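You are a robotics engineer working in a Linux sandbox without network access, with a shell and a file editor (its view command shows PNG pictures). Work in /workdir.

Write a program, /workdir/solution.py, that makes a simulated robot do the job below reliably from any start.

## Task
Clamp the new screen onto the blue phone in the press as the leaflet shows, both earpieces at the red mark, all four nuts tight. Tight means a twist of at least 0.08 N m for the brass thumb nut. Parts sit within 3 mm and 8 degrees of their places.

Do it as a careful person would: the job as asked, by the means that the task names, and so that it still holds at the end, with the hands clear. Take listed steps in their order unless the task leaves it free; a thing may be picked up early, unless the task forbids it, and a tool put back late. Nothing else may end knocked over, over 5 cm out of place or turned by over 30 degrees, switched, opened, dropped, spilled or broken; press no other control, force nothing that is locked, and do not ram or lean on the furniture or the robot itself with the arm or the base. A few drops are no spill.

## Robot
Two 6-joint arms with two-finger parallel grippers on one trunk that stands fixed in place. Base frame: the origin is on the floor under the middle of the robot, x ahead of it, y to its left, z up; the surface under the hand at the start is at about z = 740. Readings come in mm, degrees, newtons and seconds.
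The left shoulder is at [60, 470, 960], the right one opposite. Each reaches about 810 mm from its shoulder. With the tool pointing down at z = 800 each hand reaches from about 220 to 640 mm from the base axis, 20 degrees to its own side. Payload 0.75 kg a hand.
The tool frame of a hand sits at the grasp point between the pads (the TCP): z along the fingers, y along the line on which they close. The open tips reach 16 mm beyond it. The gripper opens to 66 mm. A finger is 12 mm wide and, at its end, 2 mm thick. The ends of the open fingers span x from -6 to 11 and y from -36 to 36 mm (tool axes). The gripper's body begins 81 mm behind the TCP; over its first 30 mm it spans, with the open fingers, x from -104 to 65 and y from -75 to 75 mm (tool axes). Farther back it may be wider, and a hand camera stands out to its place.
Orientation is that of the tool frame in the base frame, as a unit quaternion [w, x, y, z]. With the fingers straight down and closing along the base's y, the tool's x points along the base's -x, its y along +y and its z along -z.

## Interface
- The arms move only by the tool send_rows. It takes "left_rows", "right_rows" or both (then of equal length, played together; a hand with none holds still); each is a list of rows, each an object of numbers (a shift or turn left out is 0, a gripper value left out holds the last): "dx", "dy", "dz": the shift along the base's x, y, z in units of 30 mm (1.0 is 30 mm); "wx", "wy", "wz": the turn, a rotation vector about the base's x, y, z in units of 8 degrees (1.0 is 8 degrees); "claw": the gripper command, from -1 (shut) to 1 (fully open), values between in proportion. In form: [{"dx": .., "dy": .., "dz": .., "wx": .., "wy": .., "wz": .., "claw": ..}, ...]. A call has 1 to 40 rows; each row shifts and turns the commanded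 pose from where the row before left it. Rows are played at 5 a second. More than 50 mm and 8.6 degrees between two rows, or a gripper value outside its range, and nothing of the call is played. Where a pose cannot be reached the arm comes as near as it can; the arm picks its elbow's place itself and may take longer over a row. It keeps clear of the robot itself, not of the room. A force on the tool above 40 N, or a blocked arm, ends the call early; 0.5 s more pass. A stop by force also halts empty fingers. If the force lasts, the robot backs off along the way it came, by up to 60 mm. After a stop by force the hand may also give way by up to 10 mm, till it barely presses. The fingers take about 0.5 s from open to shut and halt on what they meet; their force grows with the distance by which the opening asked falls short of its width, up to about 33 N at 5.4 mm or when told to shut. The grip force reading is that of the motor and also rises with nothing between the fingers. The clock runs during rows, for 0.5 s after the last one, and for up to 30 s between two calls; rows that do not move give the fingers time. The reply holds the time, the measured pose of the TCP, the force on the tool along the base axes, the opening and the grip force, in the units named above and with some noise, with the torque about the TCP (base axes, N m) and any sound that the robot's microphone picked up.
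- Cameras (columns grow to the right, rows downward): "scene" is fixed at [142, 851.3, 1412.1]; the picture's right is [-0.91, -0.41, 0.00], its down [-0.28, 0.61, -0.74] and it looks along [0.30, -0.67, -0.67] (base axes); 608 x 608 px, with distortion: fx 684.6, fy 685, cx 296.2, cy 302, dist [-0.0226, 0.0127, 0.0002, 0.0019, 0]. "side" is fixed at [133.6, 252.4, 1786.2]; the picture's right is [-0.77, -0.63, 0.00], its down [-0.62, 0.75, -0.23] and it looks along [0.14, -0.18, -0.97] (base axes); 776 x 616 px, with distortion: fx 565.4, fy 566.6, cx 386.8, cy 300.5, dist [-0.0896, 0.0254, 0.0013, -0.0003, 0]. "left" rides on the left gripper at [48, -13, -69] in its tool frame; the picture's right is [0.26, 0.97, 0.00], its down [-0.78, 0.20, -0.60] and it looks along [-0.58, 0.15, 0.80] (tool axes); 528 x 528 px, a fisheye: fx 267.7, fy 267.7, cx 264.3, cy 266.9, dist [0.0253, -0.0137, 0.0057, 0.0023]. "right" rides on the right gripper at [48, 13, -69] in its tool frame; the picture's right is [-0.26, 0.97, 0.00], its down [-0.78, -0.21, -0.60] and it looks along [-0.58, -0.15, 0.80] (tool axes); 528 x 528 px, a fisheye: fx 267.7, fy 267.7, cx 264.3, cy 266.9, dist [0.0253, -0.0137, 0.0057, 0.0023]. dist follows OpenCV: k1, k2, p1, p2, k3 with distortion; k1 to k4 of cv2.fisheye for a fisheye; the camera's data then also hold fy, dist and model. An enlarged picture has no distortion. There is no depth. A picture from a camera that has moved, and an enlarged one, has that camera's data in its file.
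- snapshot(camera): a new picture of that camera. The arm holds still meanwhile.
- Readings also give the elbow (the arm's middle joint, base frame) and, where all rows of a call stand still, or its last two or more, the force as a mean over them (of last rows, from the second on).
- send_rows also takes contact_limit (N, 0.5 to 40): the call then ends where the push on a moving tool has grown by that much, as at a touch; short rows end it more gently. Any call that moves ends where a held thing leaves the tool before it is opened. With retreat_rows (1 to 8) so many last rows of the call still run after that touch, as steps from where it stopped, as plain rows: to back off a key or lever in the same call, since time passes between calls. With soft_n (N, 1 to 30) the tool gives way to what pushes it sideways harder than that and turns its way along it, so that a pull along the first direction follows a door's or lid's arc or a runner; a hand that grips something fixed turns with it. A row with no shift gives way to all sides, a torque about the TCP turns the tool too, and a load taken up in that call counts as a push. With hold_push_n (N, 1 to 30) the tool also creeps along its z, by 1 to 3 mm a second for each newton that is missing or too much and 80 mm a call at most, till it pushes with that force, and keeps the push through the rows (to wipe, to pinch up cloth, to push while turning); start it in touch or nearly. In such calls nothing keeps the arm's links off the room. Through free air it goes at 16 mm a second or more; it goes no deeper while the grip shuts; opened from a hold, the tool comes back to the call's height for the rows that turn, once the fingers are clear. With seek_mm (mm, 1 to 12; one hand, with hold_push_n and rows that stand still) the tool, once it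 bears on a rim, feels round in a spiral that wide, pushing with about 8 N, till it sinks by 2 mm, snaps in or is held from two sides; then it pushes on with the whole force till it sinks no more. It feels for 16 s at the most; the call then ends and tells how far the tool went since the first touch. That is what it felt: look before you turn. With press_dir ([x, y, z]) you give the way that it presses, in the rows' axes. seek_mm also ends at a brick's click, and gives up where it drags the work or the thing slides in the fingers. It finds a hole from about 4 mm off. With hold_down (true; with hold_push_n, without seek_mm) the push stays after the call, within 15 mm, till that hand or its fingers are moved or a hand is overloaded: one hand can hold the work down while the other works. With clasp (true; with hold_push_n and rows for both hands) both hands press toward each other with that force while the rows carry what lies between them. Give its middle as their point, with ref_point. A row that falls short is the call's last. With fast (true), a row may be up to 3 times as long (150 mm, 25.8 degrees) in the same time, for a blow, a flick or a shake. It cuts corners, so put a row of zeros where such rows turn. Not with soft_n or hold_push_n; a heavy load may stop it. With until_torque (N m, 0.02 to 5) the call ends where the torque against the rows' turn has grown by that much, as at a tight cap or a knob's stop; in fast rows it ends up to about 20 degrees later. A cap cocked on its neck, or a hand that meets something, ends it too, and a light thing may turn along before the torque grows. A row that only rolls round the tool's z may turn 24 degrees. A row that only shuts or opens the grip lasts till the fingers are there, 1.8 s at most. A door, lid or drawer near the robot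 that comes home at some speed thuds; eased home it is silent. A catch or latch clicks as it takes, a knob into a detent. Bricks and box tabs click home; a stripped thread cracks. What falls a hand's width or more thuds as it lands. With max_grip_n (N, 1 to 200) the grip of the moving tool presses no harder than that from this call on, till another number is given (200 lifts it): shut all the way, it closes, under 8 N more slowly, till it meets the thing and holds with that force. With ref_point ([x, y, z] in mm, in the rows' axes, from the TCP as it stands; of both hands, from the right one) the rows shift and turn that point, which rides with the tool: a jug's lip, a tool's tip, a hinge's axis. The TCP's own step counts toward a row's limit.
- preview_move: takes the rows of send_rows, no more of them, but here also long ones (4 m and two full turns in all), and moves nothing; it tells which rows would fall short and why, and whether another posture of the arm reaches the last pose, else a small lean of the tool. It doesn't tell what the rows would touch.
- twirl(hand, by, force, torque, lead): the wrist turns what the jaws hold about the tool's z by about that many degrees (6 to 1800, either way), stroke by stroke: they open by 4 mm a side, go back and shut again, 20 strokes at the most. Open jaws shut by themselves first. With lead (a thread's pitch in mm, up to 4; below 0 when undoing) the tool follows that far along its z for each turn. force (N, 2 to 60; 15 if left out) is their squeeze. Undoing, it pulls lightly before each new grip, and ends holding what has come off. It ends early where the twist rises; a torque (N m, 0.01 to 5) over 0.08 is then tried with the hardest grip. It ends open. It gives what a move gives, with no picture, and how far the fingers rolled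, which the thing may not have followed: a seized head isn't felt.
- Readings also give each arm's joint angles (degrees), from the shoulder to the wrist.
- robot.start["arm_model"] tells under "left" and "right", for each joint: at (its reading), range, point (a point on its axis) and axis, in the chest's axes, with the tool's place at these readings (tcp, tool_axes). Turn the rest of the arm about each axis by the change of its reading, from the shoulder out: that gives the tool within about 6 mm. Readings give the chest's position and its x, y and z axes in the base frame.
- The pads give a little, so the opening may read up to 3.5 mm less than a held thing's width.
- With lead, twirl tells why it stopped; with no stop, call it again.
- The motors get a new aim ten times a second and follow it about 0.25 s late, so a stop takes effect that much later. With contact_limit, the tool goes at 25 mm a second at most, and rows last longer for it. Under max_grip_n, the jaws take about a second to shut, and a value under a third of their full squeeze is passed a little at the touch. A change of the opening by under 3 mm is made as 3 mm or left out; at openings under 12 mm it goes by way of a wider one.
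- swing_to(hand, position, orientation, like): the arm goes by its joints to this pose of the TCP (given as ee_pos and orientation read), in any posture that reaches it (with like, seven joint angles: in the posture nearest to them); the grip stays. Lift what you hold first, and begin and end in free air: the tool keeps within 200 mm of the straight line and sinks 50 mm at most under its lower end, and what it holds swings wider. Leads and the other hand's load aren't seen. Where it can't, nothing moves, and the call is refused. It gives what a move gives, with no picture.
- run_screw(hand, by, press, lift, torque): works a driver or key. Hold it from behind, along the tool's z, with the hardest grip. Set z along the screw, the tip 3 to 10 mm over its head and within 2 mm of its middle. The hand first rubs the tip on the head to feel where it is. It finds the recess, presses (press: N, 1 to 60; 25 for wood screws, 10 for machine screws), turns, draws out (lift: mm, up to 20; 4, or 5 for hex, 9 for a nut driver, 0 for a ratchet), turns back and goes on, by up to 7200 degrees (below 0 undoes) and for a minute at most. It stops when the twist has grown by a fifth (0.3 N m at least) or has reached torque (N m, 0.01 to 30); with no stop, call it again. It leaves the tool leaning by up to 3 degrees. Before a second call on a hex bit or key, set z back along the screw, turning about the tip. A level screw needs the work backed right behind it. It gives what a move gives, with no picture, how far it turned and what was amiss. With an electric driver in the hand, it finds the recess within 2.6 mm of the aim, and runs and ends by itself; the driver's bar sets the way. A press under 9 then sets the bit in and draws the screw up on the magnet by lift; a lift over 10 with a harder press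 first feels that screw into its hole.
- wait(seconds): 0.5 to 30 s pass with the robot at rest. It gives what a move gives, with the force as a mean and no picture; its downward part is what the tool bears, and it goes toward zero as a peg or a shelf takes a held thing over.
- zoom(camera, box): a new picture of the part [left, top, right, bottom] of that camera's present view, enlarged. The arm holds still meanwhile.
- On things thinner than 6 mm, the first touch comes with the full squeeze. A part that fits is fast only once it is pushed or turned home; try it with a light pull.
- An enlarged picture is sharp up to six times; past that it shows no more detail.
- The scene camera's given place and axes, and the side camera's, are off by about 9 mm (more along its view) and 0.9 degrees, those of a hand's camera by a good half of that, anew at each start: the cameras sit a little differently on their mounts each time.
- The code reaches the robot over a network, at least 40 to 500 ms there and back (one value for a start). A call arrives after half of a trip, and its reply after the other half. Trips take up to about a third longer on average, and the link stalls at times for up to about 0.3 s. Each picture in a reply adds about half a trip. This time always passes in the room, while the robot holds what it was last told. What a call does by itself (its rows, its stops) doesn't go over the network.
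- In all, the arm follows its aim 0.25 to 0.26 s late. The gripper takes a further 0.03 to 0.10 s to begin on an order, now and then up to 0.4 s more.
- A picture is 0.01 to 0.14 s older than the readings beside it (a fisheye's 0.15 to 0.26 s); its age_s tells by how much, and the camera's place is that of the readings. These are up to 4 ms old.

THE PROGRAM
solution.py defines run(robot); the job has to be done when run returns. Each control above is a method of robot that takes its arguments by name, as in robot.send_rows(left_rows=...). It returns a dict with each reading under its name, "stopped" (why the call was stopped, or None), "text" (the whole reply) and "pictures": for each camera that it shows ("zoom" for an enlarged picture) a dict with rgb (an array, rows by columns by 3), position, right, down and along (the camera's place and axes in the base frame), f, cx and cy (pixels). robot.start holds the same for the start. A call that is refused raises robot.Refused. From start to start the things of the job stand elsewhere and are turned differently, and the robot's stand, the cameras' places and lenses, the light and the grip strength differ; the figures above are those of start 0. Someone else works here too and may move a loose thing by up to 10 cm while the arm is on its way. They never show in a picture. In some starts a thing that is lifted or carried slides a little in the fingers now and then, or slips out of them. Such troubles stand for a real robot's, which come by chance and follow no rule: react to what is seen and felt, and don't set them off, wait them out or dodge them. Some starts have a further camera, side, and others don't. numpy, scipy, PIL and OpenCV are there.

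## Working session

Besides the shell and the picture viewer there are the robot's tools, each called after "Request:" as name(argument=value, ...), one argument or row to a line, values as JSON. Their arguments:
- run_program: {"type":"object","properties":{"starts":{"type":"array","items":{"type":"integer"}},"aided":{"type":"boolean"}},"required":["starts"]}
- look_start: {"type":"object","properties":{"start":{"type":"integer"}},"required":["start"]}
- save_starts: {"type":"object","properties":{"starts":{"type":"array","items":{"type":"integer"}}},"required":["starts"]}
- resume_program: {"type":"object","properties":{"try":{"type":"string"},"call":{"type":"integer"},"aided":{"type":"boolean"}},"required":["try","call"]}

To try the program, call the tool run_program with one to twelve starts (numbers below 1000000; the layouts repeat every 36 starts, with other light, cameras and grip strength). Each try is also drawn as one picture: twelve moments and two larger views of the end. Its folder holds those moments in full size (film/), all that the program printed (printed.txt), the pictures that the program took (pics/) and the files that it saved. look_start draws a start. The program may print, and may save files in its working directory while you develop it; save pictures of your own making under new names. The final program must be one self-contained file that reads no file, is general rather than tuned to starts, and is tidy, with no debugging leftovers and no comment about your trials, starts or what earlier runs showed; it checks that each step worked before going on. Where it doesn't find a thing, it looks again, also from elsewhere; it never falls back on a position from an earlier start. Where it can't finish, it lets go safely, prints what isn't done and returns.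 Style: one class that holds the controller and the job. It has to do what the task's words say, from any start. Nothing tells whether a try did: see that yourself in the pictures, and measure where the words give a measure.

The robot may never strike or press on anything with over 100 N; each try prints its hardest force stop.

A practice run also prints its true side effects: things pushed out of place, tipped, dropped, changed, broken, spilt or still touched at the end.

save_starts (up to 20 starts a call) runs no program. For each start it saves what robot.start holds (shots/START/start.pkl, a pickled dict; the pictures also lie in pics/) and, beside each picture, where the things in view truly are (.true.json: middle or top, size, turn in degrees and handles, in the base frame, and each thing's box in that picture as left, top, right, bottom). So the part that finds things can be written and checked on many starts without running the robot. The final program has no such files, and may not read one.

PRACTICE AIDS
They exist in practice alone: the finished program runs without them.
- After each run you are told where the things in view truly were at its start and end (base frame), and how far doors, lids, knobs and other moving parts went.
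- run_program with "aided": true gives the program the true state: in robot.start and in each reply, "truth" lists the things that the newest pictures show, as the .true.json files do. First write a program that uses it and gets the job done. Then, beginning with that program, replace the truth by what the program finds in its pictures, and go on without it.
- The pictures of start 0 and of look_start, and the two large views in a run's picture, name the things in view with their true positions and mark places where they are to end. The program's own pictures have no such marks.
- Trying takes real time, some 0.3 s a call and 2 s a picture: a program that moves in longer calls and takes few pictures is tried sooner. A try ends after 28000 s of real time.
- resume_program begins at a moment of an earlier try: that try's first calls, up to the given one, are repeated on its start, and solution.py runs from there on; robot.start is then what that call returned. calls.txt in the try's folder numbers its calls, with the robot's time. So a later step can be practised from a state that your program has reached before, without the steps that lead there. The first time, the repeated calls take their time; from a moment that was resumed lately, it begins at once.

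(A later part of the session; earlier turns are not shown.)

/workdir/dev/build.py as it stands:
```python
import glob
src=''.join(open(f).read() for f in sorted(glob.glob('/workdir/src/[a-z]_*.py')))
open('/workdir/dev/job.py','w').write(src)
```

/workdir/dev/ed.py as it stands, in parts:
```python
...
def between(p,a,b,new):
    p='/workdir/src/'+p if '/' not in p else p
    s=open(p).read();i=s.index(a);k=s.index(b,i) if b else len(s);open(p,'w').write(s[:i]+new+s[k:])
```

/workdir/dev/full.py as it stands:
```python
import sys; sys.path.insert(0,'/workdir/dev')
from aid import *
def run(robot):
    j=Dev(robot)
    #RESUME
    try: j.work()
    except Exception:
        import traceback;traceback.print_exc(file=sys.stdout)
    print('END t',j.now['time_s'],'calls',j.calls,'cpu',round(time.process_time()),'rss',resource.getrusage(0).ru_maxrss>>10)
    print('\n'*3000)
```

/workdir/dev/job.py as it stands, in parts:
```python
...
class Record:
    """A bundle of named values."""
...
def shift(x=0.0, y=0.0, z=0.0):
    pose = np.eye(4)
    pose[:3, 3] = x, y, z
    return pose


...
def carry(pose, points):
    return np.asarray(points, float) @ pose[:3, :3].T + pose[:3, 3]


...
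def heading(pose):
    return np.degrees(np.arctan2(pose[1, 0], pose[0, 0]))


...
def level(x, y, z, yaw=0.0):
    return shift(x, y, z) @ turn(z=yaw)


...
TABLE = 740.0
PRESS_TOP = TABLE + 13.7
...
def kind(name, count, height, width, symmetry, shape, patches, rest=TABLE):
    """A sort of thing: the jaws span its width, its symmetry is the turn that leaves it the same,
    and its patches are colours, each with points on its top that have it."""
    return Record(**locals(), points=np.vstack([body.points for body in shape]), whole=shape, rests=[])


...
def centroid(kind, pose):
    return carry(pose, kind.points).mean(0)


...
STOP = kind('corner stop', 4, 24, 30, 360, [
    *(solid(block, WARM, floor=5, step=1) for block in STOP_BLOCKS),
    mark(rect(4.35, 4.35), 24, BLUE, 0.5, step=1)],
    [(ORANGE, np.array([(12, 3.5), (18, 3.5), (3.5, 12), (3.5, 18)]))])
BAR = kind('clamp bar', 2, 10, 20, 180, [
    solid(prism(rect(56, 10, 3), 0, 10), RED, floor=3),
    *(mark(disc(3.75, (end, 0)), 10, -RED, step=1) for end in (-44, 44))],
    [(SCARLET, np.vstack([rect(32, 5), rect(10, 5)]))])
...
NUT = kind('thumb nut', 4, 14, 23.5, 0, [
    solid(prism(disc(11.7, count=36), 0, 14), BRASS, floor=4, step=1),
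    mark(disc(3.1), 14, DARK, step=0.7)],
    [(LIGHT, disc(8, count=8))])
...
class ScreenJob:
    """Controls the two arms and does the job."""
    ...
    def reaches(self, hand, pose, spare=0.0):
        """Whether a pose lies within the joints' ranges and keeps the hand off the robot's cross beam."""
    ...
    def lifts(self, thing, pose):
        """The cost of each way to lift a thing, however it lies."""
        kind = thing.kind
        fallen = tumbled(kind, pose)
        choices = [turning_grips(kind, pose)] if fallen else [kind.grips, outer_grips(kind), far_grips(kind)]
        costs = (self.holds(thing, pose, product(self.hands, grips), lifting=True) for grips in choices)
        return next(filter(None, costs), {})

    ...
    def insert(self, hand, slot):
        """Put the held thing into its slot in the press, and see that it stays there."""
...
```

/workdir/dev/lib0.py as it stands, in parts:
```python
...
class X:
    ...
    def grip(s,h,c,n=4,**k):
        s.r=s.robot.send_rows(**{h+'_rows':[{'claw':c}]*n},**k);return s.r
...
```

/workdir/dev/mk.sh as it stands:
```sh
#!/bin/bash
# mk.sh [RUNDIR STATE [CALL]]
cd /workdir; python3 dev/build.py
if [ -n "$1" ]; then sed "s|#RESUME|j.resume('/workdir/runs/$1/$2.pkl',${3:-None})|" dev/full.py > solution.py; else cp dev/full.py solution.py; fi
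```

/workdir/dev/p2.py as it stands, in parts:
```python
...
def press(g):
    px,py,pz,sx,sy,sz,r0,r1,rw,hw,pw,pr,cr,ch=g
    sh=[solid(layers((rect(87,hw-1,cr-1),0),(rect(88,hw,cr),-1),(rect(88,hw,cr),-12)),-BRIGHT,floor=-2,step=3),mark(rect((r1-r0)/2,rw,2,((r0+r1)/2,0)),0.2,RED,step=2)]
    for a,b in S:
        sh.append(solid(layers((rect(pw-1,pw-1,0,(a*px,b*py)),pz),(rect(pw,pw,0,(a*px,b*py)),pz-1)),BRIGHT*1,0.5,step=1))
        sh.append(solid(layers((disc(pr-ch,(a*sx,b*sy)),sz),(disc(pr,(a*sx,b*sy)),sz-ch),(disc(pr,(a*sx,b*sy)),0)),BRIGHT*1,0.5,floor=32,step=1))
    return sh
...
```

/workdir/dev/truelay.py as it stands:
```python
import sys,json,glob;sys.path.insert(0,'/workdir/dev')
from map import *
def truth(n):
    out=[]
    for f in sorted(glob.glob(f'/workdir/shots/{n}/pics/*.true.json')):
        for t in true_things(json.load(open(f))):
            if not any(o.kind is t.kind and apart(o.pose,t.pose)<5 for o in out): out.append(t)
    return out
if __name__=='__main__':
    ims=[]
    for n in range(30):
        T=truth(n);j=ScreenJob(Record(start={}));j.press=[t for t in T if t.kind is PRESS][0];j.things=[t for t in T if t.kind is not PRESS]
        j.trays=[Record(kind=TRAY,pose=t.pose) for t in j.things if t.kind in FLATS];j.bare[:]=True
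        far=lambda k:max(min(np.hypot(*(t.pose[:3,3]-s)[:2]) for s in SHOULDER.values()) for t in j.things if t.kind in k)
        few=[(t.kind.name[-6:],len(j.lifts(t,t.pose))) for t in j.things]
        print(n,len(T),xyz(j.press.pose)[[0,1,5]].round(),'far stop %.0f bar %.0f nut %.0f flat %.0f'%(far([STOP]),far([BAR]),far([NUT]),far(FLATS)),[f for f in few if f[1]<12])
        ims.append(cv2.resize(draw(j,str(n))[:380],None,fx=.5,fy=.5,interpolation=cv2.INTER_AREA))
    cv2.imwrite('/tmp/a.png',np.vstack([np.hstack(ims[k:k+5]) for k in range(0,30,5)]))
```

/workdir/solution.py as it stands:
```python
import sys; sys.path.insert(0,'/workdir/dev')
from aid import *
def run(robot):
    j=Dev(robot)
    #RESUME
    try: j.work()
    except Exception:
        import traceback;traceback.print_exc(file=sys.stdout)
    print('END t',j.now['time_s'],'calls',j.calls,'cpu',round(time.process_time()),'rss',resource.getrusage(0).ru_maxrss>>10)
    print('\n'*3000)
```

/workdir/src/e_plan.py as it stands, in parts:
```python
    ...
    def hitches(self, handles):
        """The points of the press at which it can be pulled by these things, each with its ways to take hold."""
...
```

```bash
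cd /workdir; PYTHONPATH=dev python3 - <<'E'
from ed import *
between('e_plan.py',"        def manned(option):","        best = Record(pulls=[]",'''        def effort(option, way):
            """A pull is best made along the line on which the jaws close, and with a bent elbow."""
            ends = [pose @ way.tool for pose in (option.path[0], option.path[-1])]
            span = max(np.linalg.norm(carry(tool, [0, 0, -HAND]) - SHOULDER[way.hand.side]) for tool in ends)
            return way.grip.cost + 40 * abs(ends[0][:2, 0] @ option.direction) + 0.6 * max(0, span - 500)

        def manned(option):
            for way in sorted(hitches[option.hitch], key=partial(effort, option)):
                tools = (shift(z=z) @ pose @ way.tool for pose in (option.path[0], option.path[-1]) for z in (0, 50))
                if all(self.reaches(way.hand, tool, 15) for tool in tools):
                    option.pulls = [*option.pulls, Record(path=option.path, **vars(way))]
                    return True
            return False

''')
E
sleep 560; cat /tmp/mix1.txt
```

```text
45 ok (457,142,3) moves 27 worst 178 back 9 cpu 105: barR47> nutL47> nutR58> nutL43> PULLl(407,109,15) PULLl(378,84,23) PULLl(349,69,14) screL178>/35 padR77/21 barR65/21 nutR47> PULLl(400,113,16) PULLl(459,133,19)
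48 FAIL there is no way to get the corner stop into the press (570,55,12) moves 7 worst 49 back 145 cpu 30: barR49> PULLl(511,64,31) PULLl(461,108,22) PULLl(456,144,12)
53 ok (473,166,-2) moves 22 worst 118 back 0 cpu 132: stopL77/28 screL118/28 padR88> platR65> barR46> nutR41> nutR47> nutR44>
58 ok (445,90,0) moves 24 worst 91 back 15 cpu 95: barL79> nutR43> PULLl(421,107,3) PULLl(382,58,11) stopL91>/21 nutR41> nutR44> PULLl(446,75,14)
59 ok (530,156,-6) moves 27 worst 289 back 8 cpu 129: screL289>/42 barL52> PULLl(468,151,-20) barR48> padR132>/21 platR69> barR117/42 barR62> nutR52> nutR42> nutR45> PULLl(530,149,-11)
47 ok (487,-73,-3) moves 25 worst 90 back 5 cpu 85: stopL47> stopL47> barL90> PULLr(429,-88,-17) PULLr(384,-63,-1) PULLr(371,-29,2) stopL72/28 nutR56> PULLr(430,-51,10) PULLr(492,-73,1)
75 ok (484,56,3) moves 27 worst 167 back 17 cpu 88: stopL47> nutR42> nutR43> PULLr(434,71,-19) PULLl(401,19,-8) stopL150>/28 stopL58/21 screR167>/28 nutR42> nutR42> PULLl(421,44,-2) PULLl(474,69,4)
78 ok (498,12,12) moves 25 worst 203 back 5 cpu 95: stopR48> stopL203>/43 barR52> nutR42> PULLr(450,-21,-0) PULLl(395,-3,16) stopL72/28 nutR59> PULLl(458,-3,13) PULLl(501,7,15)
83 ok (476,107,-2) moves 28 worst 154 back 10 cpu 135: barR48> nutR42> nutL43> PULLl(420,109,17) PULLl(412,97,15) PULLl(383,85,28) PULLl(366,68,28) stopL154>/42 screR112/28 barL76/21 nutR48> nutR42> PULLl(429,74,21) PULLl(484,112,14)
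88 ok (440,45,0) moves 24 worst 112 back 4 cpu 96: barL54> nutR43> PULLl(388,17,18) PULLr(372,20,12) stopL71/21 stopR112>/21 nutR49> nutR62> PULLl(438,41,12)
```

```bash
cd /workdir; sleep 420; tail -n +11 /tmp/mix1.txt; pgrep -f mixsim | wc -l
```

```text
89 ok (528,150,-6) moves 30 worst 311 back 11 cpu 152: screL311>/49 stopL48> barL52> PULLl(483,178,-26) stopL72/21 barR48> nutR42> padR125>/28 platR68> barR46> barR46> nutR47> nutR42> nutR51> PULLl(517,149,-21)
57 ok (469,-38,-1) moves 23 worst 206 back 31 cpu 85: stopL206>/36 barR51> nutR47> PULLl(421,-66,17) PULLr(371,-37,5) stopR71/21 nutR49> PULLr(438,-40,4)
55 ok (525,-14,-7) moves 26 worst 83 back 19 cpu 92: stopL47> barR53> nutR44> PULLr(465,-19,-19) PULLl(441,-5,-7) PULLl(409,-2,7) stopL74/28 nutR78> nutR83> PULLr(450,-22,4) PULLr(506,-17,5)
33 ok (549,-12,-7) moves 26 worst 62 back 32 cpu 102: stopR47> stopR48> barL47> nutR44> PULLl(502,18,7) PULLr(447,15,-6) PULLl(392,-17,5) nutR62> PULLr(453,-14,3) PULLr(518,-12,6)
44 ok (520,96,8) moves 29 worst 199 back 12 cpu 118: barR48> nutR45> nutL42> PULLl(466,106,-4) nutR45> PULLl(421,96,18) PULLl(395,68,12) PULLl(390,18,-3) screR199>/42 padR74/21 nutR116>/21 PULLl(419,66,10) PULLl(476,91,14) PULLl(507,95,15)
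50 ok (513,168,-4) moves 34 worst 187 back 9 cpu 199: stopL48> barR49> nutL52> nutR72> nutR47> nutR46> PULLl(471,159,12) PULLl(423,137,-1) PULLl(394,77,-9) PULLl(396,26,-19) PULLl(388,9,-12) stopL58/21 screL187>/42 padR170>/42 platR66/21 nutR90>/21 PULLl(417,58,-30) PULLl(441,113,-16) PULLl(464,168,1) PULLl(505,171,-4)
56 FAIL there is no way to get the clamp bar into the press (440,105,0) moves 16 worst 81 back 72 cpu 67: stopR47> nutL45> nutR44> PULLl(395,99,20) PULLl(375,73,29) screR81/21
36 ok (435,-7,0) moves 23 worst 74 back 5 cpu 64: stopR49> barL48> PULLr(406,16,-6) stopR74> nutR54> nutR46> PULLl(432,-11,4)
43 ok (449,35,-1) moves 20 worst 68 back 30 cpu 48: PULLl(402,-0,17) nutR68> nutR57> PULLl(419,35,8)
51 ok (432,141,-3) moves 26 worst 111 back 34 cpu 100: stopR47> barR49> nutL44> PULLl(417,107,-3) nutR44> PULLl(369,103,15) PULLl(323,66,0) screR111/28 nutR44> PULLl(344,114,-12) PULLl(400,129,-5)
0
```

View /tmp/sim56.png

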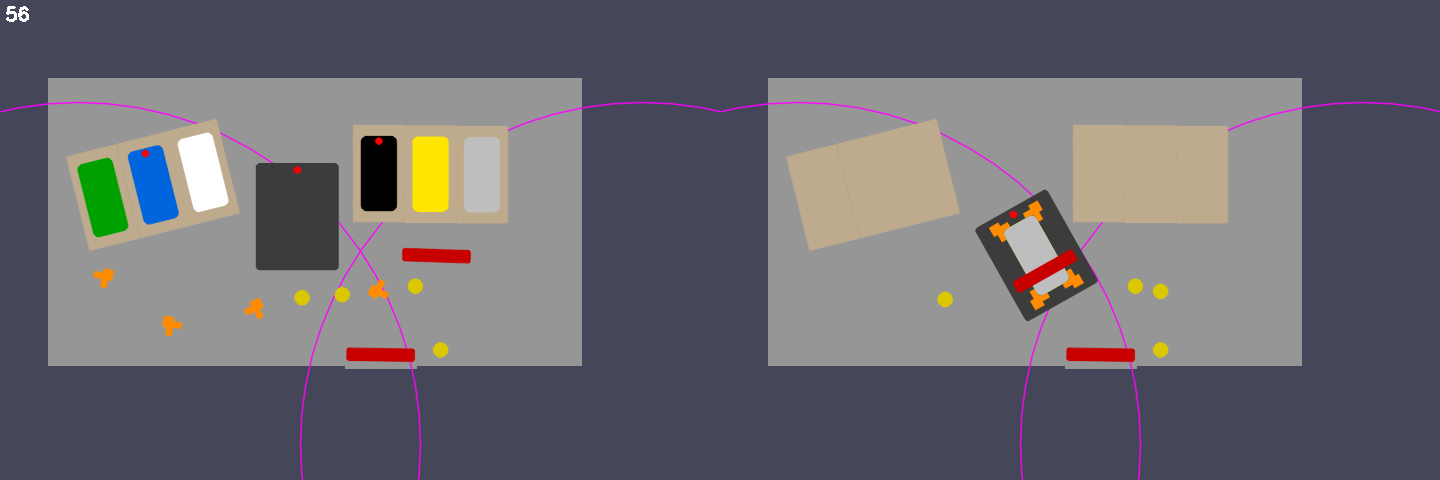

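```bash
cd /workdir; python3 dev/build.py; cat > /tmp/near.py <<'E'
import sys;sys.path.insert(0,'/workdir/dev')
from truelay import *
R=[]
for n in range(30):
    for t in truth(n): R.append((round(centroid(t.kind,t.pose)[0]),round(centroid(t.kind,t.pose)[1]),n,t.kind.name[-4:],round(heading(t.pose))))
print(sorted(R)[:14]);print(sorted(R)[-10:])
print([r for r in sorted(R) if r[3]==' bar'][:8])
j=ScreenJob(Record(start={}));j.press.pose=level(600,0,PRESS_TOP)
for kind in(BAR,STOP,NUT):
  for x in(200,210,220,230,240,250):
    out=[]
    for yaw in(0,30,60,75,90):
        t=Record(kind=kind,pose=level(x,-20,TABLE,yaw),slot=None);L=j.lifts(t,t.pose);out.append(f'{min(L.values(),default=-1):.0f}')
    print(kind.name,x,*out)
E
python3 /tmp/near.py
```

```text
[(215, -119, 12, ' nut', -137), (248, -30, 0, ' bar', -110), (255, -183, 11, ' bar', 119), (259, -161, 22, ' nut', -173), (263, -114, 10, ' bar', -93), (274, 37, 10, 'stop', 89), (277, -52, 19, ' nut', -9), (278, -147, 19, ' bar', -81), (278, 370, 12, 'stop', -21), (279, 114, 15, 'stop', -106), (280, -296, 1, ' bar', 95), (280, -16, 10, ' nut', -24), (281, 50, 11, 'stop', -179), (282, 28, 12, ' bar', 82)]
[(635, 480, 17, ' pad', -7), (641, -176, 24, 'reen', -11), (647, -173, 13, 'reen', -16), (647, -111, 14, 'reen', -9), (651, -148, 26, 'reen', 0), (651, -66, 29, 'reen', -6), (652, -197, 20, 'reen', -5), (652, -22, 28, 'reen', -14), (673, 385, 25, 'stop', -67), (682, 129, 23, 'stop', -177)]
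[(248, -30, 0, ' bar', -110), (255, -183, 11, ' bar', 119), (263, -114, 10, ' bar', -93), (278, -147, 19, ' bar', -81), (280, -296, 1, ' bar', 95), (282, 28, 12, ' bar', 82), (285, -10, 7, ' bar', 80), (285, 38, 27, ' bar', 75)]
clamp bar 200 16 44 85 125 -1
clamp bar 210 16 30 58 100 -1
clamp bar 220 16 22 66 85 -1
clamp bar 230 16 16 44 66 118
clamp bar 240 8 8 30 46 32
clamp bar 250 2 2 22 32 32
corner stop 200 15 50 38 31 24
corner stop 210 8 29 31 24 17
corner stop 220 8 22 24 17 10
corner stop 230 8 15 17 10 10
corner stop 240 8 8 10 10 10
corner stop 250 1 1 3 3 3
thumb nut 200 15 15 15 28 14
thumb nut 210 15 15 15 21 14
thumb nut 220 15 15 15 14 14
thumb nut 230 8 8 8 14 7
thumb nut 240 8 8 7 7 7
thumb nut 250 1 1 1 7 0
```

```bash
cd /workdir; dev/mk.sh; cp -r src src_063; awk 'length>120' dev/job.py
```

```text
(no output)
```

Request:
run_program(
  starts=[194,195,197,198,200,201,203,205,206,207,208,209],
)

```text
start 194: the program ran to its end; ended at 2704 s after 1358 calls; force stops 1, the hardest at 40 N; side effects: none; picture: runs/063_start194/film.png
truly, at the start (base frame, mm): screen press middle [530.0, 48.0, 772.0], turned -82.0 degrees; orange corner stop middle [346.0, 235.0, 752.0], turned 84.0 degrees; orange corner stop middle [412.0, 178.0, 752.0], turned 157.0 degrees; orange corner stop middle [335.0, 362.0, 752.0], turned -144.0 degrees; orange corner stop middle [435.0, 414.0, 752.0], turned -149.0 degrees; green rubber pad middle [583.0, 368.0, 754.0], turned -97.0 degrees; open blue phone middle [572.0, 283.0, 757.0], turned -97.0 degrees; white screen bezel middle [561.0, 197.0, 754.0], turned -97.0 degrees; new phone screen middle [623.0, -107.0, 754.0], turned -99.0 degrees; yellow rubber pad middle [609.0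, -192.0, 756.0], turned -99.0 degrees; pressure plate middle [595.0, -277.0, 758.0], turned -99.0 degrees; red clamp bar middle [355.0, -69.0, 745.0], turned -162.0 degrees; red clamp bar middle [342.0, -301.0, 745.0], turned -75.0 degrees; brass thumb nut middle [426.0, -219.0, 747.0], turned 69.0 degrees; brass thumb nut middle [482.0, -101.0, 747.0], turned 103.0 degrees; brass thumb nut middle [355.0, -139.0, 747.0], turned 146.0 degrees
truly, at the end (base frame, mm): screen press middle [533.0, 52.0, 772.0], turned -84.0 degrees; orange corner stop middle [473.0, 15.0, 766.0], turned -173.0 degrees; orange corner stop middle [592.0, 90.0, 766.0], turned 5.0 degrees; orange corner stop middle [599.0, 29.0, 766.0], turned -83.0 degrees; orange corner stop middle [467.0, 76.0, 767.0], turned 96.0 degrees; green rubber pad middle [533.0, 52.0, 755.0], turned 97.0 degrees; open blue phone middle [533.0, 53.0, 761.0], turned -84.0 degrees; white screen bezel middle [533.0, 53.0, 765.0], turned 97.0 degrees; new phone screen middle [533.0, 53.0, 767.0], turned -84.0 degrees; yellow rubber pad middle [532.0, 53.0, 772.0], turned -83.0 degrees; pressure plate middle [532.0, 52.0, 779.0], turned 96.0 degrees; red clamp bar middle [503.0, 49.0, 789.0], turned -84.0 degrees; red clamp bar middle [562.0, 56.0, 789.0], turned 96.0 degrees; brass thumb nut middle [558.0, 99.0, 803.0], turned 68.0 degrees; brass thumb nut middle [568.0, 12.0, 803.0], turned 115.0 degrees; brass thumb nut middle [508.0, 5.0, 803.0], turned 140.0 degrees

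start 195: the program ran to its end; ended at 2710 s after 1503 calls; force stops 0; side effects: none; picture: runs/063_start195/film.png
truly, at the start (base frame, mm): screen press middle [444.0, 63.0, 772.0], turned -87.0 degrees; orange corner stop middle [593.0, 109.0, 752.0], turned 162.0 degrees; orange corner stop middle [309.0, 338.0, 752.0], turned 146.0 degrees; orange corner stop middle [282.0, 109.0, 752.0], turned 74.0 degrees; orange corner stop middle [333.0, 420.0, 752.0], turned -118.0 degrees; green rubber pad middle [481.0, 390.0, 754.0], turned -82.0 degrees; open blue phone middle [493.0, 304.0, 757.0], turned -82.0 degrees; white screen bezel middle [505.0, 219.0, 754.0], turned -82.0 degrees; new phone screen middle [557.0, -80.0, 754.0], turned -96.0 degrees; yellow rubber pad middle [548.0, -166.0, 756.0], turned -96.0 degrees; pressure plate middle [539.0, -251.0, 758.0], turned -96.0 degrees; red clamp bar middle [338.0, -148.0, 745.0], turned -100.0 degrees; red clamp bar middle [370.0, -338.0, 745.0], turned 3.0 degrees; brass thumb nut middle [302.0, -2.0, 747.0], turned -176.0 degrees; brass thumb nut middle [389.0, -119.0, 747.0], turned -70.0 degrees; brass thumb nut middle [382.0, -56.0, 747.0], turned -142.0 degrees
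truly, at the end (base frame, mm): screen press middle [441.0, 75.0, 772.0], turned -82.0 degrees; orange corner stop middle [508.0, 53.0, 766.0], turned -83.0 degrees; orange corner stop middle [499.0, 114.0, 766.0], turned 7.0 degrees; orange corner stop middle [383.0, 35.0, 766.0], turned -172.0 degrees; orange corner stop middle [374.0, 96.0, 766.0], turned 98.0 degrees; green rubber pad middle [441.0, 75.0, 755.0], turned 99.0 degrees; open blue phone middle [441.0, 76.0, 761.0], turned -82.0 degrees; white screen bezel middle [442.0, 75.0, 765.0], turned 99.0 degrees; new phone screen middle [441.0, 75.0, 767.0], turned -82.0 degrees; yellow rubber pad middle [441.0, 75.0, 772.0], turned -82.0 degrees; pressure plate middle [441.0, 74.0, 779.0], turned 98.0 degrees; red clamp bar middle [472.0, 79.0, 789.0], turned -82.0 degrees; red clamp bar middle [412.0, 71.0, 789.0], turned 99.0 degrees; brass thumb nut middle [418.0, 27.0, 803.0], turned 169.0 degrees; brass thumb nut middle [477.0, 36.0, 803.0], turned -85.0 degrees; brass thumb nut middle [465.0, 123.0, 803.0], turned -129.0 degrees

start 197: the program ran to its end; ended at 2061 s after 1311 calls; force stops 0; side effects: none; picture: runs/063_start197/film.png
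truly, at the start (base frame, mm): screen press middle [540.0, 141.0, 772.0], turned -93.0 degrees; orange corner stop middle [375.0, 470.0, 752.0], turned 54.0 degrees; orange corner stop middle [453.0, 280.0, 752.0], turned -23.0 degrees; orange corner stop middle [365.0, 375.0, 752.0], turned -57.0 degrees; orange corner stop middle [398.0, 245.0, 752.0], turned 16.0 degrees; green rubber pad middle [635.0, 481.0, 754.0], turned -97.0 degrees; open blue phone middle [625.0, 395.0, 757.0], turned -97.0 degrees; white screen bezel middle [615.0, 310.0, 754.0], turned -97.0 degrees; new phone screen middle [566.0, -29.0, 754.0], turned -101.0 degrees; yellow rubber pad middle [550.0, -114.0, 756.0], turned -101.0 degrees; pressure plate middle [533.0, -198.0, 758.0], turned -101.0 degrees; red clamp bar middle [376.0, 108.0, 745.0], turned 86.0 degrees; red clamp bar middle [329.0, -111.0, 745.0], turned -81.0 degrees; brass thumb nut middle [377.0, -6.0, 747.0], turned -161.0 degrees; brass thumb nut middle [404.0, -65.0, 747.0], turned -117.0 degrees; brass thumb nut middle [405.0, -184.0, 747.0], turned -70.0 degrees
truly, at the end (base frame, mm): screen press middle [513.0, 148.0, 772.0], turned -77.0 degrees; orange corner stop middle [581.0, 133.0, 766.0], turned -76.0 degrees; orange corner stop middle [567.0, 193.0, 766.0], turned 13.0 degrees; orange corner stop middle [459.0, 104.0, 766.0], turned -167.0 degrees; orange corner stop middle [445.0, 163.0, 766.0], turned 103.0 degrees; green rubber pad middle [513.0, 149.0, 755.0], turned -76.0 degrees; open blue phone middle [512.0, 148.0, 761.0], turned -77.0 degrees; white screen bezel middle [513.0, 148.0, 765.0], turned -76.0 degrees; new phone screen middle [513.0, 148.0, 767.0], turned -77.0 degrees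; yellow rubber pad middle [513.0, 148.0, 772.0], turned 103.0 degrees; pressure plate middle [513.0, 148.0, 779.0], turned 103.0 degrees; red clamp bar middle [541.0, 155.0, 790.0], turned 103.0 degrees; red clamp bar middle [483.0, 141.0, 789.0], turned 103.0 degrees; brass thumb nut middle [552.0, 112.0, 803.0], turned -174.0 degrees; brass thumb nut middle [532.0, 198.0, 803.0], turned -86.0 degrees; brass thumb nut middle [474.0, 184.0, 803.0], turned -67.0 degrees

start 198: the program ran to its end; ended at 2680 s after 1438 calls; force stops 0; side effects: none; picture: runs/063_start198/film.png
truly, at the start (base frame, mm): screen press middle [472.0, 50.0, 772.0], turned -78.0 degrees; orange corner stop middle [389.0, 334.0, 752.0], turned 124.0 degrees; orange corner stop middle [284.0, -70.0, 752.0], turned -53.0 degrees; orange corner stop middle [625.0, 75.0, 752.0], turned -44.0 degrees; orange corner stop middle [384.0, 269.0, 752.0], turned -28.0 degrees; green rubber pad middle [540.0, 379.0, 754.0], turned -85.0 degrees; open blue phone middle [548.0, 293.0, 757.0], turned -85.0 degrees; white screen bezel middle [556.0, 208.0, 754.0], turned -85.0 degrees; new phone screen middle [558.0, -121.0, 754.0], turned -86.0 degrees; yellow rubber pad middle [565.0, -207.0, 756.0], turned -86.0 degrees; pressure plate middle [571.0, -293.0, 758.0], turned -86.0 degrees; red clamp bar middle [341.0, -32.0, 745.0], turned -94.0 degrees; red clamp bar middle [321.0, -283.0, 745.0], turned 84.0 degrees; brass thumb nut middle [290.0, -164.0, 747.0], turned 169.0 degrees; brass thumb nut middle [411.0, -67.0, 747.0], turned -69.0 degrees; brass thumb nut middle [428.0, -205.0, 747.0], turned -4.0 degrees
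truly, at the end (base frame, mm): screen press middle [496.0, 64.0, 772.0], turned -71.0 degrees; orange corner stop middle [426.0, 73.0, 766.0], turned 108.0 degrees; orange corner stop middle [565.0, 55.0, 766.0], turned -70.0 degrees; orange corner stop middle [545.0, 113.0, 766.0], turned 18.0 degrees; orange corner stop middle [446.0, 15.0, 766.0], turned -161.0 degrees; green rubber pad middle [496.0, 64.0, 755.0], turned -71.0 degrees; open blue phone middle [495.0, 64.0, 761.0], turned -72.0 degrees; white screen bezel middle [496.0, 63.0, 765.0], turned -72.0 degrees; new phone screen middle [495.0, 64.0, 767.0], turned -71.0 degrees; yellow rubber pad middle [495.0, 64.0, 772.0], turned 109.0 degrees; pressure plate middle [495.0, 63.0, 779.0], turned 108.0 degrees; red clamp bar middle [467.0, 54.0, 789.0], turned -71.0 degrees; red clamp bar middle [525.0, 73.0, 789.0], turned -71.0 degrees; brass thumb nut middle [482.0, 13.0, 803.0], turned -172.0 degrees; brass thumb nut middle [453.0, 96.0, 803.0], turned -125.0 degrees; brass thumb nut middle [510.0, 115.0, 803.0], turned 26.0 degrees

start 200: the program ran to its end; ended at 2548 s after 1506 calls; force stops 0; side effects: none; picture: runs/063_start200/film.png
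truly, at the start (base frame, mm): screen press middle [519.0, -50.0, 772.0], turned -94.0 degrees; orange corner stop middle [374.0, 161.0, 752.0], turned 39.0 degrees; orange corner stop middle [374.0, -36.0, 752.0], turned -123.0 degrees; orange corner stop middle [355.0, 23.0, 752.0], turned -118.0 degrees; orange corner stop middle [389.0, 91.0, 752.0], turned 48.0 degrees; green rubber pad middle [617.0, 267.0, 754.0], turned -93.0 degrees; open blue phone middle [612.0, 181.0, 757.0], turned -93.0 degrees; white screen bezel middle [607.0, 95.0, 754.0], turned -93.0 degrees; new phone screen middle [627.0, -195.0, 754.0], turned -95.0 degrees; yellow rubber pad middle [620.0, -281.0, 756.0], turned -95.0 degrees; pressure plate middle [613.0, -366.0, 758.0], turned -95.0 degrees; red clamp bar middle [369.0, -204.0, 745.0], turned 71.0 degrees; red clamp bar middle [358.0, -387.0, 745.0], turned 133.0 degrees; brass thumb nut middle [485.0, -160.0, 747.0], turned -79.0 degrees; brass thumb nut middle [491.0, -232.0, 747.0], turned -54.0 degrees; brass thumb nut middle [371.0, -298.0, 747.0], turned 154.0 degrees
truly, at the end (base frame, mm): screen press middle [526.0, -74.0, 772.0], turned -88.0 degrees; orange corner stop middle [464.0, -107.0, 766.0], turned -177.0 degrees; orange corner stop middle [590.0, -102.0, 766.0], turned -88.0 degrees; orange corner stop middle [588.0, -41.0, 766.0], turned 2.0 degrees; orange corner stop middle [462.0, -46.0, 766.0], turned 92.0 degrees; green rubber pad middle [526.0, -74.0, 755.0], turned -87.0 degrees; open blue phone middle [526.0, -74.0, 761.0], turned -88.0 degrees; white screen bezel middle [526.0, -74.0, 765.0], turned 92.0 degrees; new phone screen middle [525.0, -74.0, 767.0], turned -88.0 degrees;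 yellow rubber pad middle [525.0, -74.0, 772.0], turned 92.0 degrees; pressure plate middle [525.0, -74.0, 779.0], turned 92.0 degrees; red clamp bar middle [497.0, -75.0, 789.0], turned 92.0 degrees; red clamp bar middle [556.0, -73.0, 789.0], turned 92.0 degrees; brass thumb nut middle [494.0, -31.0, 803.0], turned -83.0 degrees; brass thumb nut middle [558.0, -117.0, 803.0], turned -55.0 degrees; brass thumb nut middle [554.0, -29.0, 803.0], turned 145.0 degrees

start 201: the program ran to its end; ended at 2280 s after 1427 calls; force stops 0; side effects: none; picture: runs/063_start201/film.png
truly, at the start (base frame, mm): screen press middle [495.0, 91.0, 772.0], turned -93.0 degrees; orange corner stop middle [349.0, 10.0, 752.0], turned 76.0 degrees; orange corner stop middle [386.0, 258.0, 752.0], turned 161.0 degrees; orange corner stop middle [337.0, 183.0, 752.0], turned -73.0 degrees; orange corner stop middle [347.0, 405.0, 752.0], turned 96.0 degrees; green rubber pad middle [544.0, 403.0, 754.0], turned -91.0 degrees; open blue phone middle [543.0, 317.0, 757.0], turned -91.0 degrees; white screen bezel middle [542.0, 231.0, 754.0], turned -91.0 degrees; new phone screen middle [582.0, -83.0, 754.0], turned -97.0 degrees; yellow rubber pad middle [571.0, -169.0, 756.0], turned -97.0 degrees; pressure plate middle [561.0, -254.0, 758.0], turned -97.0 degrees; red clamp bar middle [375.0, -83.0, 745.0], turned 98.0 degrees; red clamp bar middle [365.0, -293.0, 745.0], turned -98.0 degrees; brass thumb nut middle [318.0, -41.0, 747.0], turned 1.0 degrees; brass thumb nut middle [449.0, -85.0, 747.0], turned -62.0 degrees; brass thumb nut middle [339.0, -182.0, 747.0], turned 180.0 degrees
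truly, at the end (base frame, mm): screen press middle [480.0, 84.0, 772.0], turned -81.0 degrees; orange corner stop middle [547.0, 64.0, 766.0], turned -81.0 degrees; orange corner stop middle [423.0, 44.0, 766.0], turned -172.0 degrees; orange corner stop middle [413.0, 104.0, 766.0], turned 100.0 degrees; orange corner stop middle [538.0, 124.0, 766.0], turned 9.0 degrees; green rubber pad middle [480.0, 84.0, 755.0], turned -81.0 degrees; open blue phone middle [480.0, 85.0, 761.0], turned -81.0 degrees; white screen bezel middle [481.0, 84.0, 765.0], turned -81.0 degrees; new phone screen middle [480.0, 84.0, 767.0], turned -80.0 degrees; yellow rubber pad middle [480.0, 84.0, 771.0], turned -81.0 degrees; pressure plate middle [481.0, 83.0, 779.0], turned 99.0 degrees; red clamp bar middle [510.0, 89.0, 789.0], turned -81.0 degrees; red clamp bar middle [450.0, 78.0, 789.0], turned 99.0 degrees; brass thumb nut middle [517.0, 45.0, 803.0], turned 17.0 degrees; brass thumb nut middle [457.0, 36.0, 803.0], turned -62.0 degrees; brass thumb nut middle [443.0, 123.0, 803.0], turned 180.0 degrees

start 203: the program ran to its end; ended at 2544 s after 1422 calls; force stops 0; side effects: none; picture: runs/063_start203/film.png
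truly, at the start (base frame, mm): screen press middle [517.0, 163.0, 772.0], turned -92.0 degrees; orange corner stop middle [678.0, 125.0, 752.0], turned 3.0 degrees; orange corner stop middle [445.0, 321.0, 752.0], turned 11.0 degrees; orange corner stop middle [433.0, 384.0, 752.0], turned 106.0 degrees; orange corner stop middle [349.0, 245.0, 752.0], turned 37.0 degrees; green rubber pad middle [604.0, 480.0, 754.0], turned -98.0 degrees; open blue phone middle [592.0, 395.0, 757.0], turned -98.0 degrees; white screen bezel middle [581.0, 309.0, 754.0], turned -98.0 degrees; new phone screen middle [572.0, 21.0, 754.0], turned -92.0 degrees; yellow rubber pad middle [569.0, -65.0, 756.0], turned -92.0 degrees; pressure plate middle [566.0, -151.0, 758.0], turned -92.0 degrees; red clamp bar middle [361.0, -21.0, 745.0], turned 60.0 degrees; red clamp bar middle [419.0, -240.0, 745.0], turned 36.0 degrees; brass thumb nut middle [438.0, 23.0, 747.0], turned 173.0 degrees; brass thumb nut middle [427.0, -44.0, 747.0], turned 85.0 degrees; brass thumb nut middle [447.0, -134.0, 747.0], turned -104.0 degrees
truly, at the end (base frame, mm): screen press middle [520.0, 148.0, 772.0], turned -75.0 degrees; orange corner stop middle [451.0, 161.0, 766.0], turned 105.0 degrees; orange corner stop middle [467.0, 102.0, 766.0], turned -164.0 degrees; orange corner stop middle [573.0, 195.0, 766.0], turned 15.0 degrees; orange corner stop middle [589.0, 135.0, 766.0], turned -75.0 degrees; green rubber pad middle [520.0, 149.0, 755.0], turned 105.0 degrees; open blue phone middle [520.0, 149.0, 761.0], turned -75.0 degrees; white screen bezel middle [520.0, 148.0, 765.0], turned 105.0 degrees; new phone screen middle [519.0, 148.0, 767.0], turned -75.0 degrees; yellow rubber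 pad middle [519.0, 149.0, 772.0], turned -75.0 degrees; pressure plate middle [519.0, 148.0, 779.0], turned -75.0 degrees; red clamp bar middle [491.0, 140.0, 789.0], turned 105.0 degrees; red clamp bar middle [549.0, 155.0, 789.0], turned 106.0 degrees; brass thumb nut middle [560.0, 114.0, 803.0], turned 166.0 degrees; brass thumb nut middle [479.0, 183.0, 803.0], turned 97.0 degrees; brass thumb nut middle [502.0, 98.0, 803.0], turned -101.0 degrees

start 205: the program ran to its end; ended at 2364 s after 1623 calls; force stops 3, the hardest at 40 N; side effects: none; picture: runs/063_start205/film.png
truly, at the start (base frame, mm): screen press middle [530.0, 41.0, 772.0], turned -97.0 degrees; orange corner stop middle [352.0, 269.0, 752.0], turned 57.0 degrees; orange corner stop middle [362.0, 141.0, 752.0], turned 9.0 degrees; orange corner stop middle [330.0, 370.0, 752.0], turned -70.0 degrees; orange corner stop middle [678.0, 383.0, 752.0], turned 113.0 degrees; green rubber pad middle [548.0, 357.0, 754.0], turned -88.0 degrees; open blue phone middle [551.0, 272.0, 757.0], turned -88.0 degrees; white screen bezel middle [553.0, 186.0, 754.0], turned -88.0 degrees; new phone screen middle [584.0, -130.0, 754.0], turned -82.0 degrees; yellow rubber pad middle [596.0, -215.0, 756.0], turned -82.0 degrees; pressure plate middle [608.0, -300.0, 758.0], turned -82.0 degrees; red clamp bar middle [339.0, -82.0, 745.0], turned -102.0 degrees; red clamp bar middle [425.0, -324.0, 745.0], turned 72.0 degrees; brass thumb nut middle [473.0, -83.0, 747.0], turned 155.0 degrees; brass thumb nut middle [398.0, -48.0, 747.0], turned -110.0 degrees; brass thumb nut middle [399.0, -128.0, 747.0], turned -15.0 degrees
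truly, at the end (base frame, mm): screen press middle [497.0, 42.0, 772.0], turned -95.0 degrees; orange corner stop middle [437.0, 78.0, 766.0], turned 87.0 degrees; orange corner stop middle [432.0, 17.0, 766.0], turned 175.0 degrees; orange corner stop middle [563.0, 67.0, 766.0], turned -3.0 degrees; orange corner stop middle [557.0, 7.0, 766.0], turned -95.0 degrees; green rubber pad middle [497.0, 42.0, 755.0], turned -94.0 degrees; open blue phone middle [497.0, 43.0, 761.0], turned -95.0 degrees; white screen bezel middle [498.0, 43.0, 765.0], turned -96.0 degrees; new phone screen middle [498.0, 42.0, 767.0], turned -95.0 degrees; yellow rubber pad middle [498.0, 42.0, 771.0], turned -95.0 degrees; pressure plate middle [498.0, 42.0, 779.0], turned -95.0 degrees; red clamp bar middle [468.0, 45.0, 789.0], turned -95.0 degrees; red clamp bar middle [527.0, 39.0, 789.0], turned -95.0 degrees; brass thumb nut middle [523.0, -4.0, 803.0], turned 143.0 degrees; brass thumb nut middle [471.0, 89.0, 803.0], turned -138.0 degrees; brass thumb nut middle [464.0, 1.0, 803.0], turned -30.0 degrees

start 206: the program ran to its end; ended at 2747 s after 1708 calls; force stops 1, the hardest at 40 N; side effects: none; picture: runs/063_start206/film.png
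truly, at the start (base frame, mm): screen press middle [554.0, -12.0, 772.0], turned -90.0 degrees; orange corner stop middle [432.0, -150.0, 752.0], turned 162.0 degrees; orange corner stop middle [398.0, 59.0, 752.0], turned 100.0 degrees; orange corner stop middle [452.0, 312.0, 752.0], turned 174.0 degrees; orange corner stop middle [371.0, 197.0, 752.0], turned 133.0 degrees; green rubber pad middle [586.0, 312.0, 754.0], turned -76.0 degrees; open blue phone middle [607.0, 228.0, 757.0], turned -76.0 degrees; white screen bezel middle [628.0, 145.0, 754.0], turned -76.0 degrees; new phone screen middle [626.0, -148.0, 754.0], turned -90.0 degrees; yellow rubber pad middle [625.0, -234.0, 756.0], turned -90.0 degrees; pressure plate middle [624.0, -320.0, 758.0], turned -90.0 degrees; red clamp bar middle [324.0, -151.0, 745.0], turned -91.0 degrees; red clamp bar middle [489.0, -244.0, 745.0], turned 88.0 degrees; brass thumb nut middle [419.0, -20.0, 747.0], turned -98.0 degrees; brass thumb nut middle [424.0, -87.0, 747.0], turned -166.0 degrees; brass thumb nut middle [332.0, -251.0, 747.0], turned -59.0 degrees
truly, at the end (base frame, mm): screen press middle [519.0, -13.0, 772.0], turned -90.0 degrees; orange corner stop middle [582.0, -44.0, 766.0], turned -90.0 degrees; orange corner stop middle [582.0, 18.0, 766.0], turned 1.0 degrees; orange corner stop middle [456.0, -43.0, 766.0], turned 179.0 degrees; orange corner stop middle [456.0, 19.0, 766.0], turned 91.0 degrees; green rubber pad middle [519.0, -13.0, 755.0], turned 90.0 degrees; open blue phone middle [519.0, -13.0, 761.0], turned -91.0 degrees; white screen bezel middle [519.0, -13.0, 765.0], turned -91.0 degrees; new phone screen middle [519.0, -13.0, 767.0], turned -90.0 degrees; yellow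 rubber pad middle [519.0, -12.0, 772.0], turned -91.0 degrees; pressure plate middle [520.0, -12.0, 779.0], turned -91.0 degrees; red clamp bar middle [490.0, -12.0, 789.0], turned -90.0 degrees; red clamp bar middle [549.0, -13.0, 790.0], turned 90.0 degrees; brass thumb nut middle [549.0, 31.0, 803.0], turned -105.0 degrees; brass thumb nut middle [489.0, -56.0, 803.0], turned 127.0 degrees; brass thumb nut middle [549.0, -57.0, 803.0], turned -73.0 degrees

start 207: the program ran to its end; ended at 2087 s after 1319 calls; force stops 0; side effects: none; picture: runs/063_start207/film.png
truly, at the start (base frame, mm): screen press middle [462.0, 98.0, 772.0], turned -91.0 degrees; orange corner stop middle [316.0, -92.0, 752.0], turned 12.0 degrees; orange corner stop middle [589.0, 146.0, 752.0], turned -58.0 degrees; orange corner stop middle [339.0, 343.0, 752.0], turned -122.0 degrees; orange corner stop middle [351.0, 455.0, 752.0], turned 120.0 degrees; green rubber pad middle [473.0, 414.0, 754.0], turned -89.0 degrees; open blue phone middle [473.0, 328.0, 757.0], turned -89.0 degrees; white screen bezel middle [474.0, 242.0, 754.0], turned -89.0 degrees; new phone screen middle [511.0, -66.0, 754.0], turned -90.0 degrees; yellow rubber pad middle [512.0, -152.0, 756.0], turned -90.0 degrees; pressure plate middle [512.0, -238.0, 758.0], turned -90.0 degrees; red clamp bar middle [285.0, 38.0, 745.0], turned 75.0 degrees; red clamp bar middle [320.0, -283.0, 745.0], turned -73.0 degrees; brass thumb nut middle [353.0, -2.0, 747.0], turned -20.0 degrees; brass thumb nut middle [293.0, -161.0, 747.0], turned -48.0 degrees; brass thumb nut middle [404.0, -142.0, 747.0], turned -13.0 degrees
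truly, at the end (base frame, mm): screen press middle [448.0, 91.0, 772.0], turned -80.0 degrees; orange corner stop middle [381.0, 111.0, 766.0], turned 100.0 degrees; orange corner stop middle [515.0, 71.0, 766.0], turned -79.0 degrees; orange corner stop middle [505.0, 131.0, 766.0], turned 10.0 degrees; orange corner stop middle [391.0, 50.0, 766.0], turned -171.0 degrees; green rubber pad middle [448.0, 91.0, 755.0], turned 100.0 degrees; open blue phone middle [448.0, 91.0, 761.0], turned -81.0 degrees; white screen bezel middle [448.0, 90.0, 765.0], turned 99.0 degrees; new phone screen middle [447.0, 91.0, 767.0], turned -81.0 degrees; yellow rubber pad middle [448.0, 90.0, 772.0], turned -81.0 degrees; pressure plate middle [448.0, 90.0, 780.0], turned -81.0 degrees; red clamp bar middle [478.0, 96.0, 790.0], turned -80.0 degrees; red clamp bar middle [418.0, 86.0, 790.0], turned 99.0 degrees; brass thumb nut middle [426.0, 42.0, 803.0], turned 2.0 degrees; brass thumb nut middle [485.0, 52.0, 803.0], turned -40.0 degrees; brass thumb nut middle [411.0, 129.0, 803.0], turned 6.0 degrees

start 208: the program ran to its end; ended at 2435 s after 1514 calls; force stops 1, the hardest at 40 N; side effects: none; picture: runs/063_start208/film.png
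truly, at the start (base frame, mm): screen press middle [549.0, 140.0, 772.0], turned -90.0 degrees; orange corner stop middle [312.0, 110.0, 752.0], turned -58.0 degrees; orange corner stop middle [430.0, 295.0, 752.0], turned -112.0 degrees; orange corner stop middle [358.0, 308.0, 752.0], turned 169.0 degrees; orange corner stop middle [422.0, 372.0, 752.0], turned -59.0 degrees; green rubber pad middle [563.0, 481.0, 754.0], turned -82.0 degrees; open blue phone middle [575.0, 396.0, 757.0], turned -82.0 degrees; white screen bezel middle [588.0, 311.0, 754.0], turned -82.0 degrees; new phone screen middle [628.0, -16.0, 754.0], turned -104.0 degrees; yellow rubber pad middle [607.0, -99.0, 756.0], turned -104.0 degrees; pressure plate middle [587.0, -183.0, 758.0], turned -104.0 degrees; red clamp bar middle [381.0, 159.0, 745.0], turned -76.0 degrees; red clamp bar middle [360.0, -126.0, 745.0], turned 178.0 degrees; brass thumb nut middle [454.0, -17.0, 747.0], turned 178.0 degrees; brass thumb nut middle [399.0, 42.0, 747.0], turned -172.0 degrees; brass thumb nut middle [412.0, -74.0, 747.0], turned 30.0 degrees
truly, at the end (base frame, mm): screen press middle [523.0, 144.0, 772.0], turned -83.0 degrees; orange corner stop middle [582.0, 182.0, 766.0], turned 7.0 degrees; orange corner stop middle [464.0, 106.0, 766.0], turned -174.0 degrees; orange corner stop middle [589.0, 121.0, 766.0], turned -83.0 degrees; orange corner stop middle [457.0, 167.0, 766.0], turned 97.0 degrees; green rubber pad middle [523.0, 144.0, 755.0], turned 98.0 degrees; open blue phone middle [523.0, 145.0, 761.0], turned -83.0 degrees; white screen bezel middle [524.0, 143.0, 765.0], turned -83.0 degrees; new phone screen middle [523.0, 144.0, 767.0], turned -83.0 degrees; yellow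 rubber pad middle [523.0, 145.0, 772.0], turned 97.0 degrees; pressure plate middle [522.0, 144.0, 779.0], turned 97.0 degrees; red clamp bar middle [553.0, 147.0, 790.0], turned -83.0 degrees; red clamp bar middle [492.0, 140.0, 789.0], turned -83.0 degrees; brass thumb nut middle [547.0, 191.0, 803.0], turned -172.0 degrees; brass thumb nut middle [558.0, 104.0, 803.0], turned 155.0 degrees; brass thumb nut middle [498.0, 97.0, 803.0], turned 42.0 degrees

start 209: the program ran to its end; ended at 3308 s after 2027 calls; force stops 1, the hardest at 40 N; side effects: none; picture: runs/063_start209/film.png
truly, at the start (base frame, mm): screen press middle [528.0, 104.0, 772.0], turned -96.0 degrees; orange corner stop middle [410.0, 226.0, 752.0], turned -63.0 degrees; orange corner stop middle [447.0, 433.0, 752.0], turned 116.0 degrees; orange corner stop middle [346.0, 460.0, 752.0], turned -39.0 degrees; orange corner stop middle [420.0, 282.0, 752.0], turned 170.0 degrees; green rubber pad middle [577.0, 424.0, 754.0], turned -85.0 degrees; open blue phone middle [585.0, 339.0, 757.0], turned -85.0 degrees; white screen bezel middle [593.0, 253.0, 754.0], turned -85.0 degrees; new phone screen middle [627.0, -63.0, 754.0], turned -96.0 degrees; yellow rubber pad middle [618.0, -149.0, 756.0], turned -96.0 degrees; pressure plate middle [609.0, -234.0, 758.0], turned -96.0 degrees; red clamp bar middle [374.0, 128.0, 745.0], turned -112.0 degrees; red clamp bar middle [399.0, -256.0, 745.0], turned -177.0 degrees; brass thumb nut middle [468.0, -98.0, 747.0], turned 89.0 degrees; brass thumb nut middle [342.0, -132.0, 747.0], turned 50.0 degrees; brass thumb nut middle [405.0, -52.0, 747.0], turned 146.0 degrees
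truly, at the end (base frame, mm): screen press middle [543.0, 112.0, 772.0], turned -82.0 degrees; orange corner stop middle [476.0, 135.0, 766.0], turned 97.0 degrees; orange corner stop middle [485.0, 74.0, 766.0], turned -172.0 degrees; orange corner stop middle [610.0, 90.0, 766.0], turned -82.0 degrees; orange corner stop middle [602.0, 151.0, 766.0], turned 9.0 degrees; green rubber pad middle [544.0, 112.0, 755.0], turned 98.0 degrees; open blue phone middle [544.0, 112.0, 761.0], turned -83.0 degrees; white screen bezel middle [543.0, 112.0, 765.0], turned 98.0 degrees; new phone screen middle [542.0, 112.0, 767.0], turned -82.0 degrees; yellow rubber pad middle [543.0, 113.0, 772.0], turned -83.0 degrees; pressure plate middle [542.0, 112.0, 779.0], turned -82.0 degrees; red clamp bar middle [572.0, 116.0, 789.0], turned -82.0 degrees; red clamp bar middle [514.0, 108.0, 789.0], turned -82.0 degrees; brass thumb nut middle [567.0, 160.0, 803.0], turned 99.0 degrees; brass thumb nut middle [579.0, 73.0, 803.0], turned 67.0 degrees; brass thumb nut middle [508.0, 152.0, 803.0], turned -141.0 degrees
```

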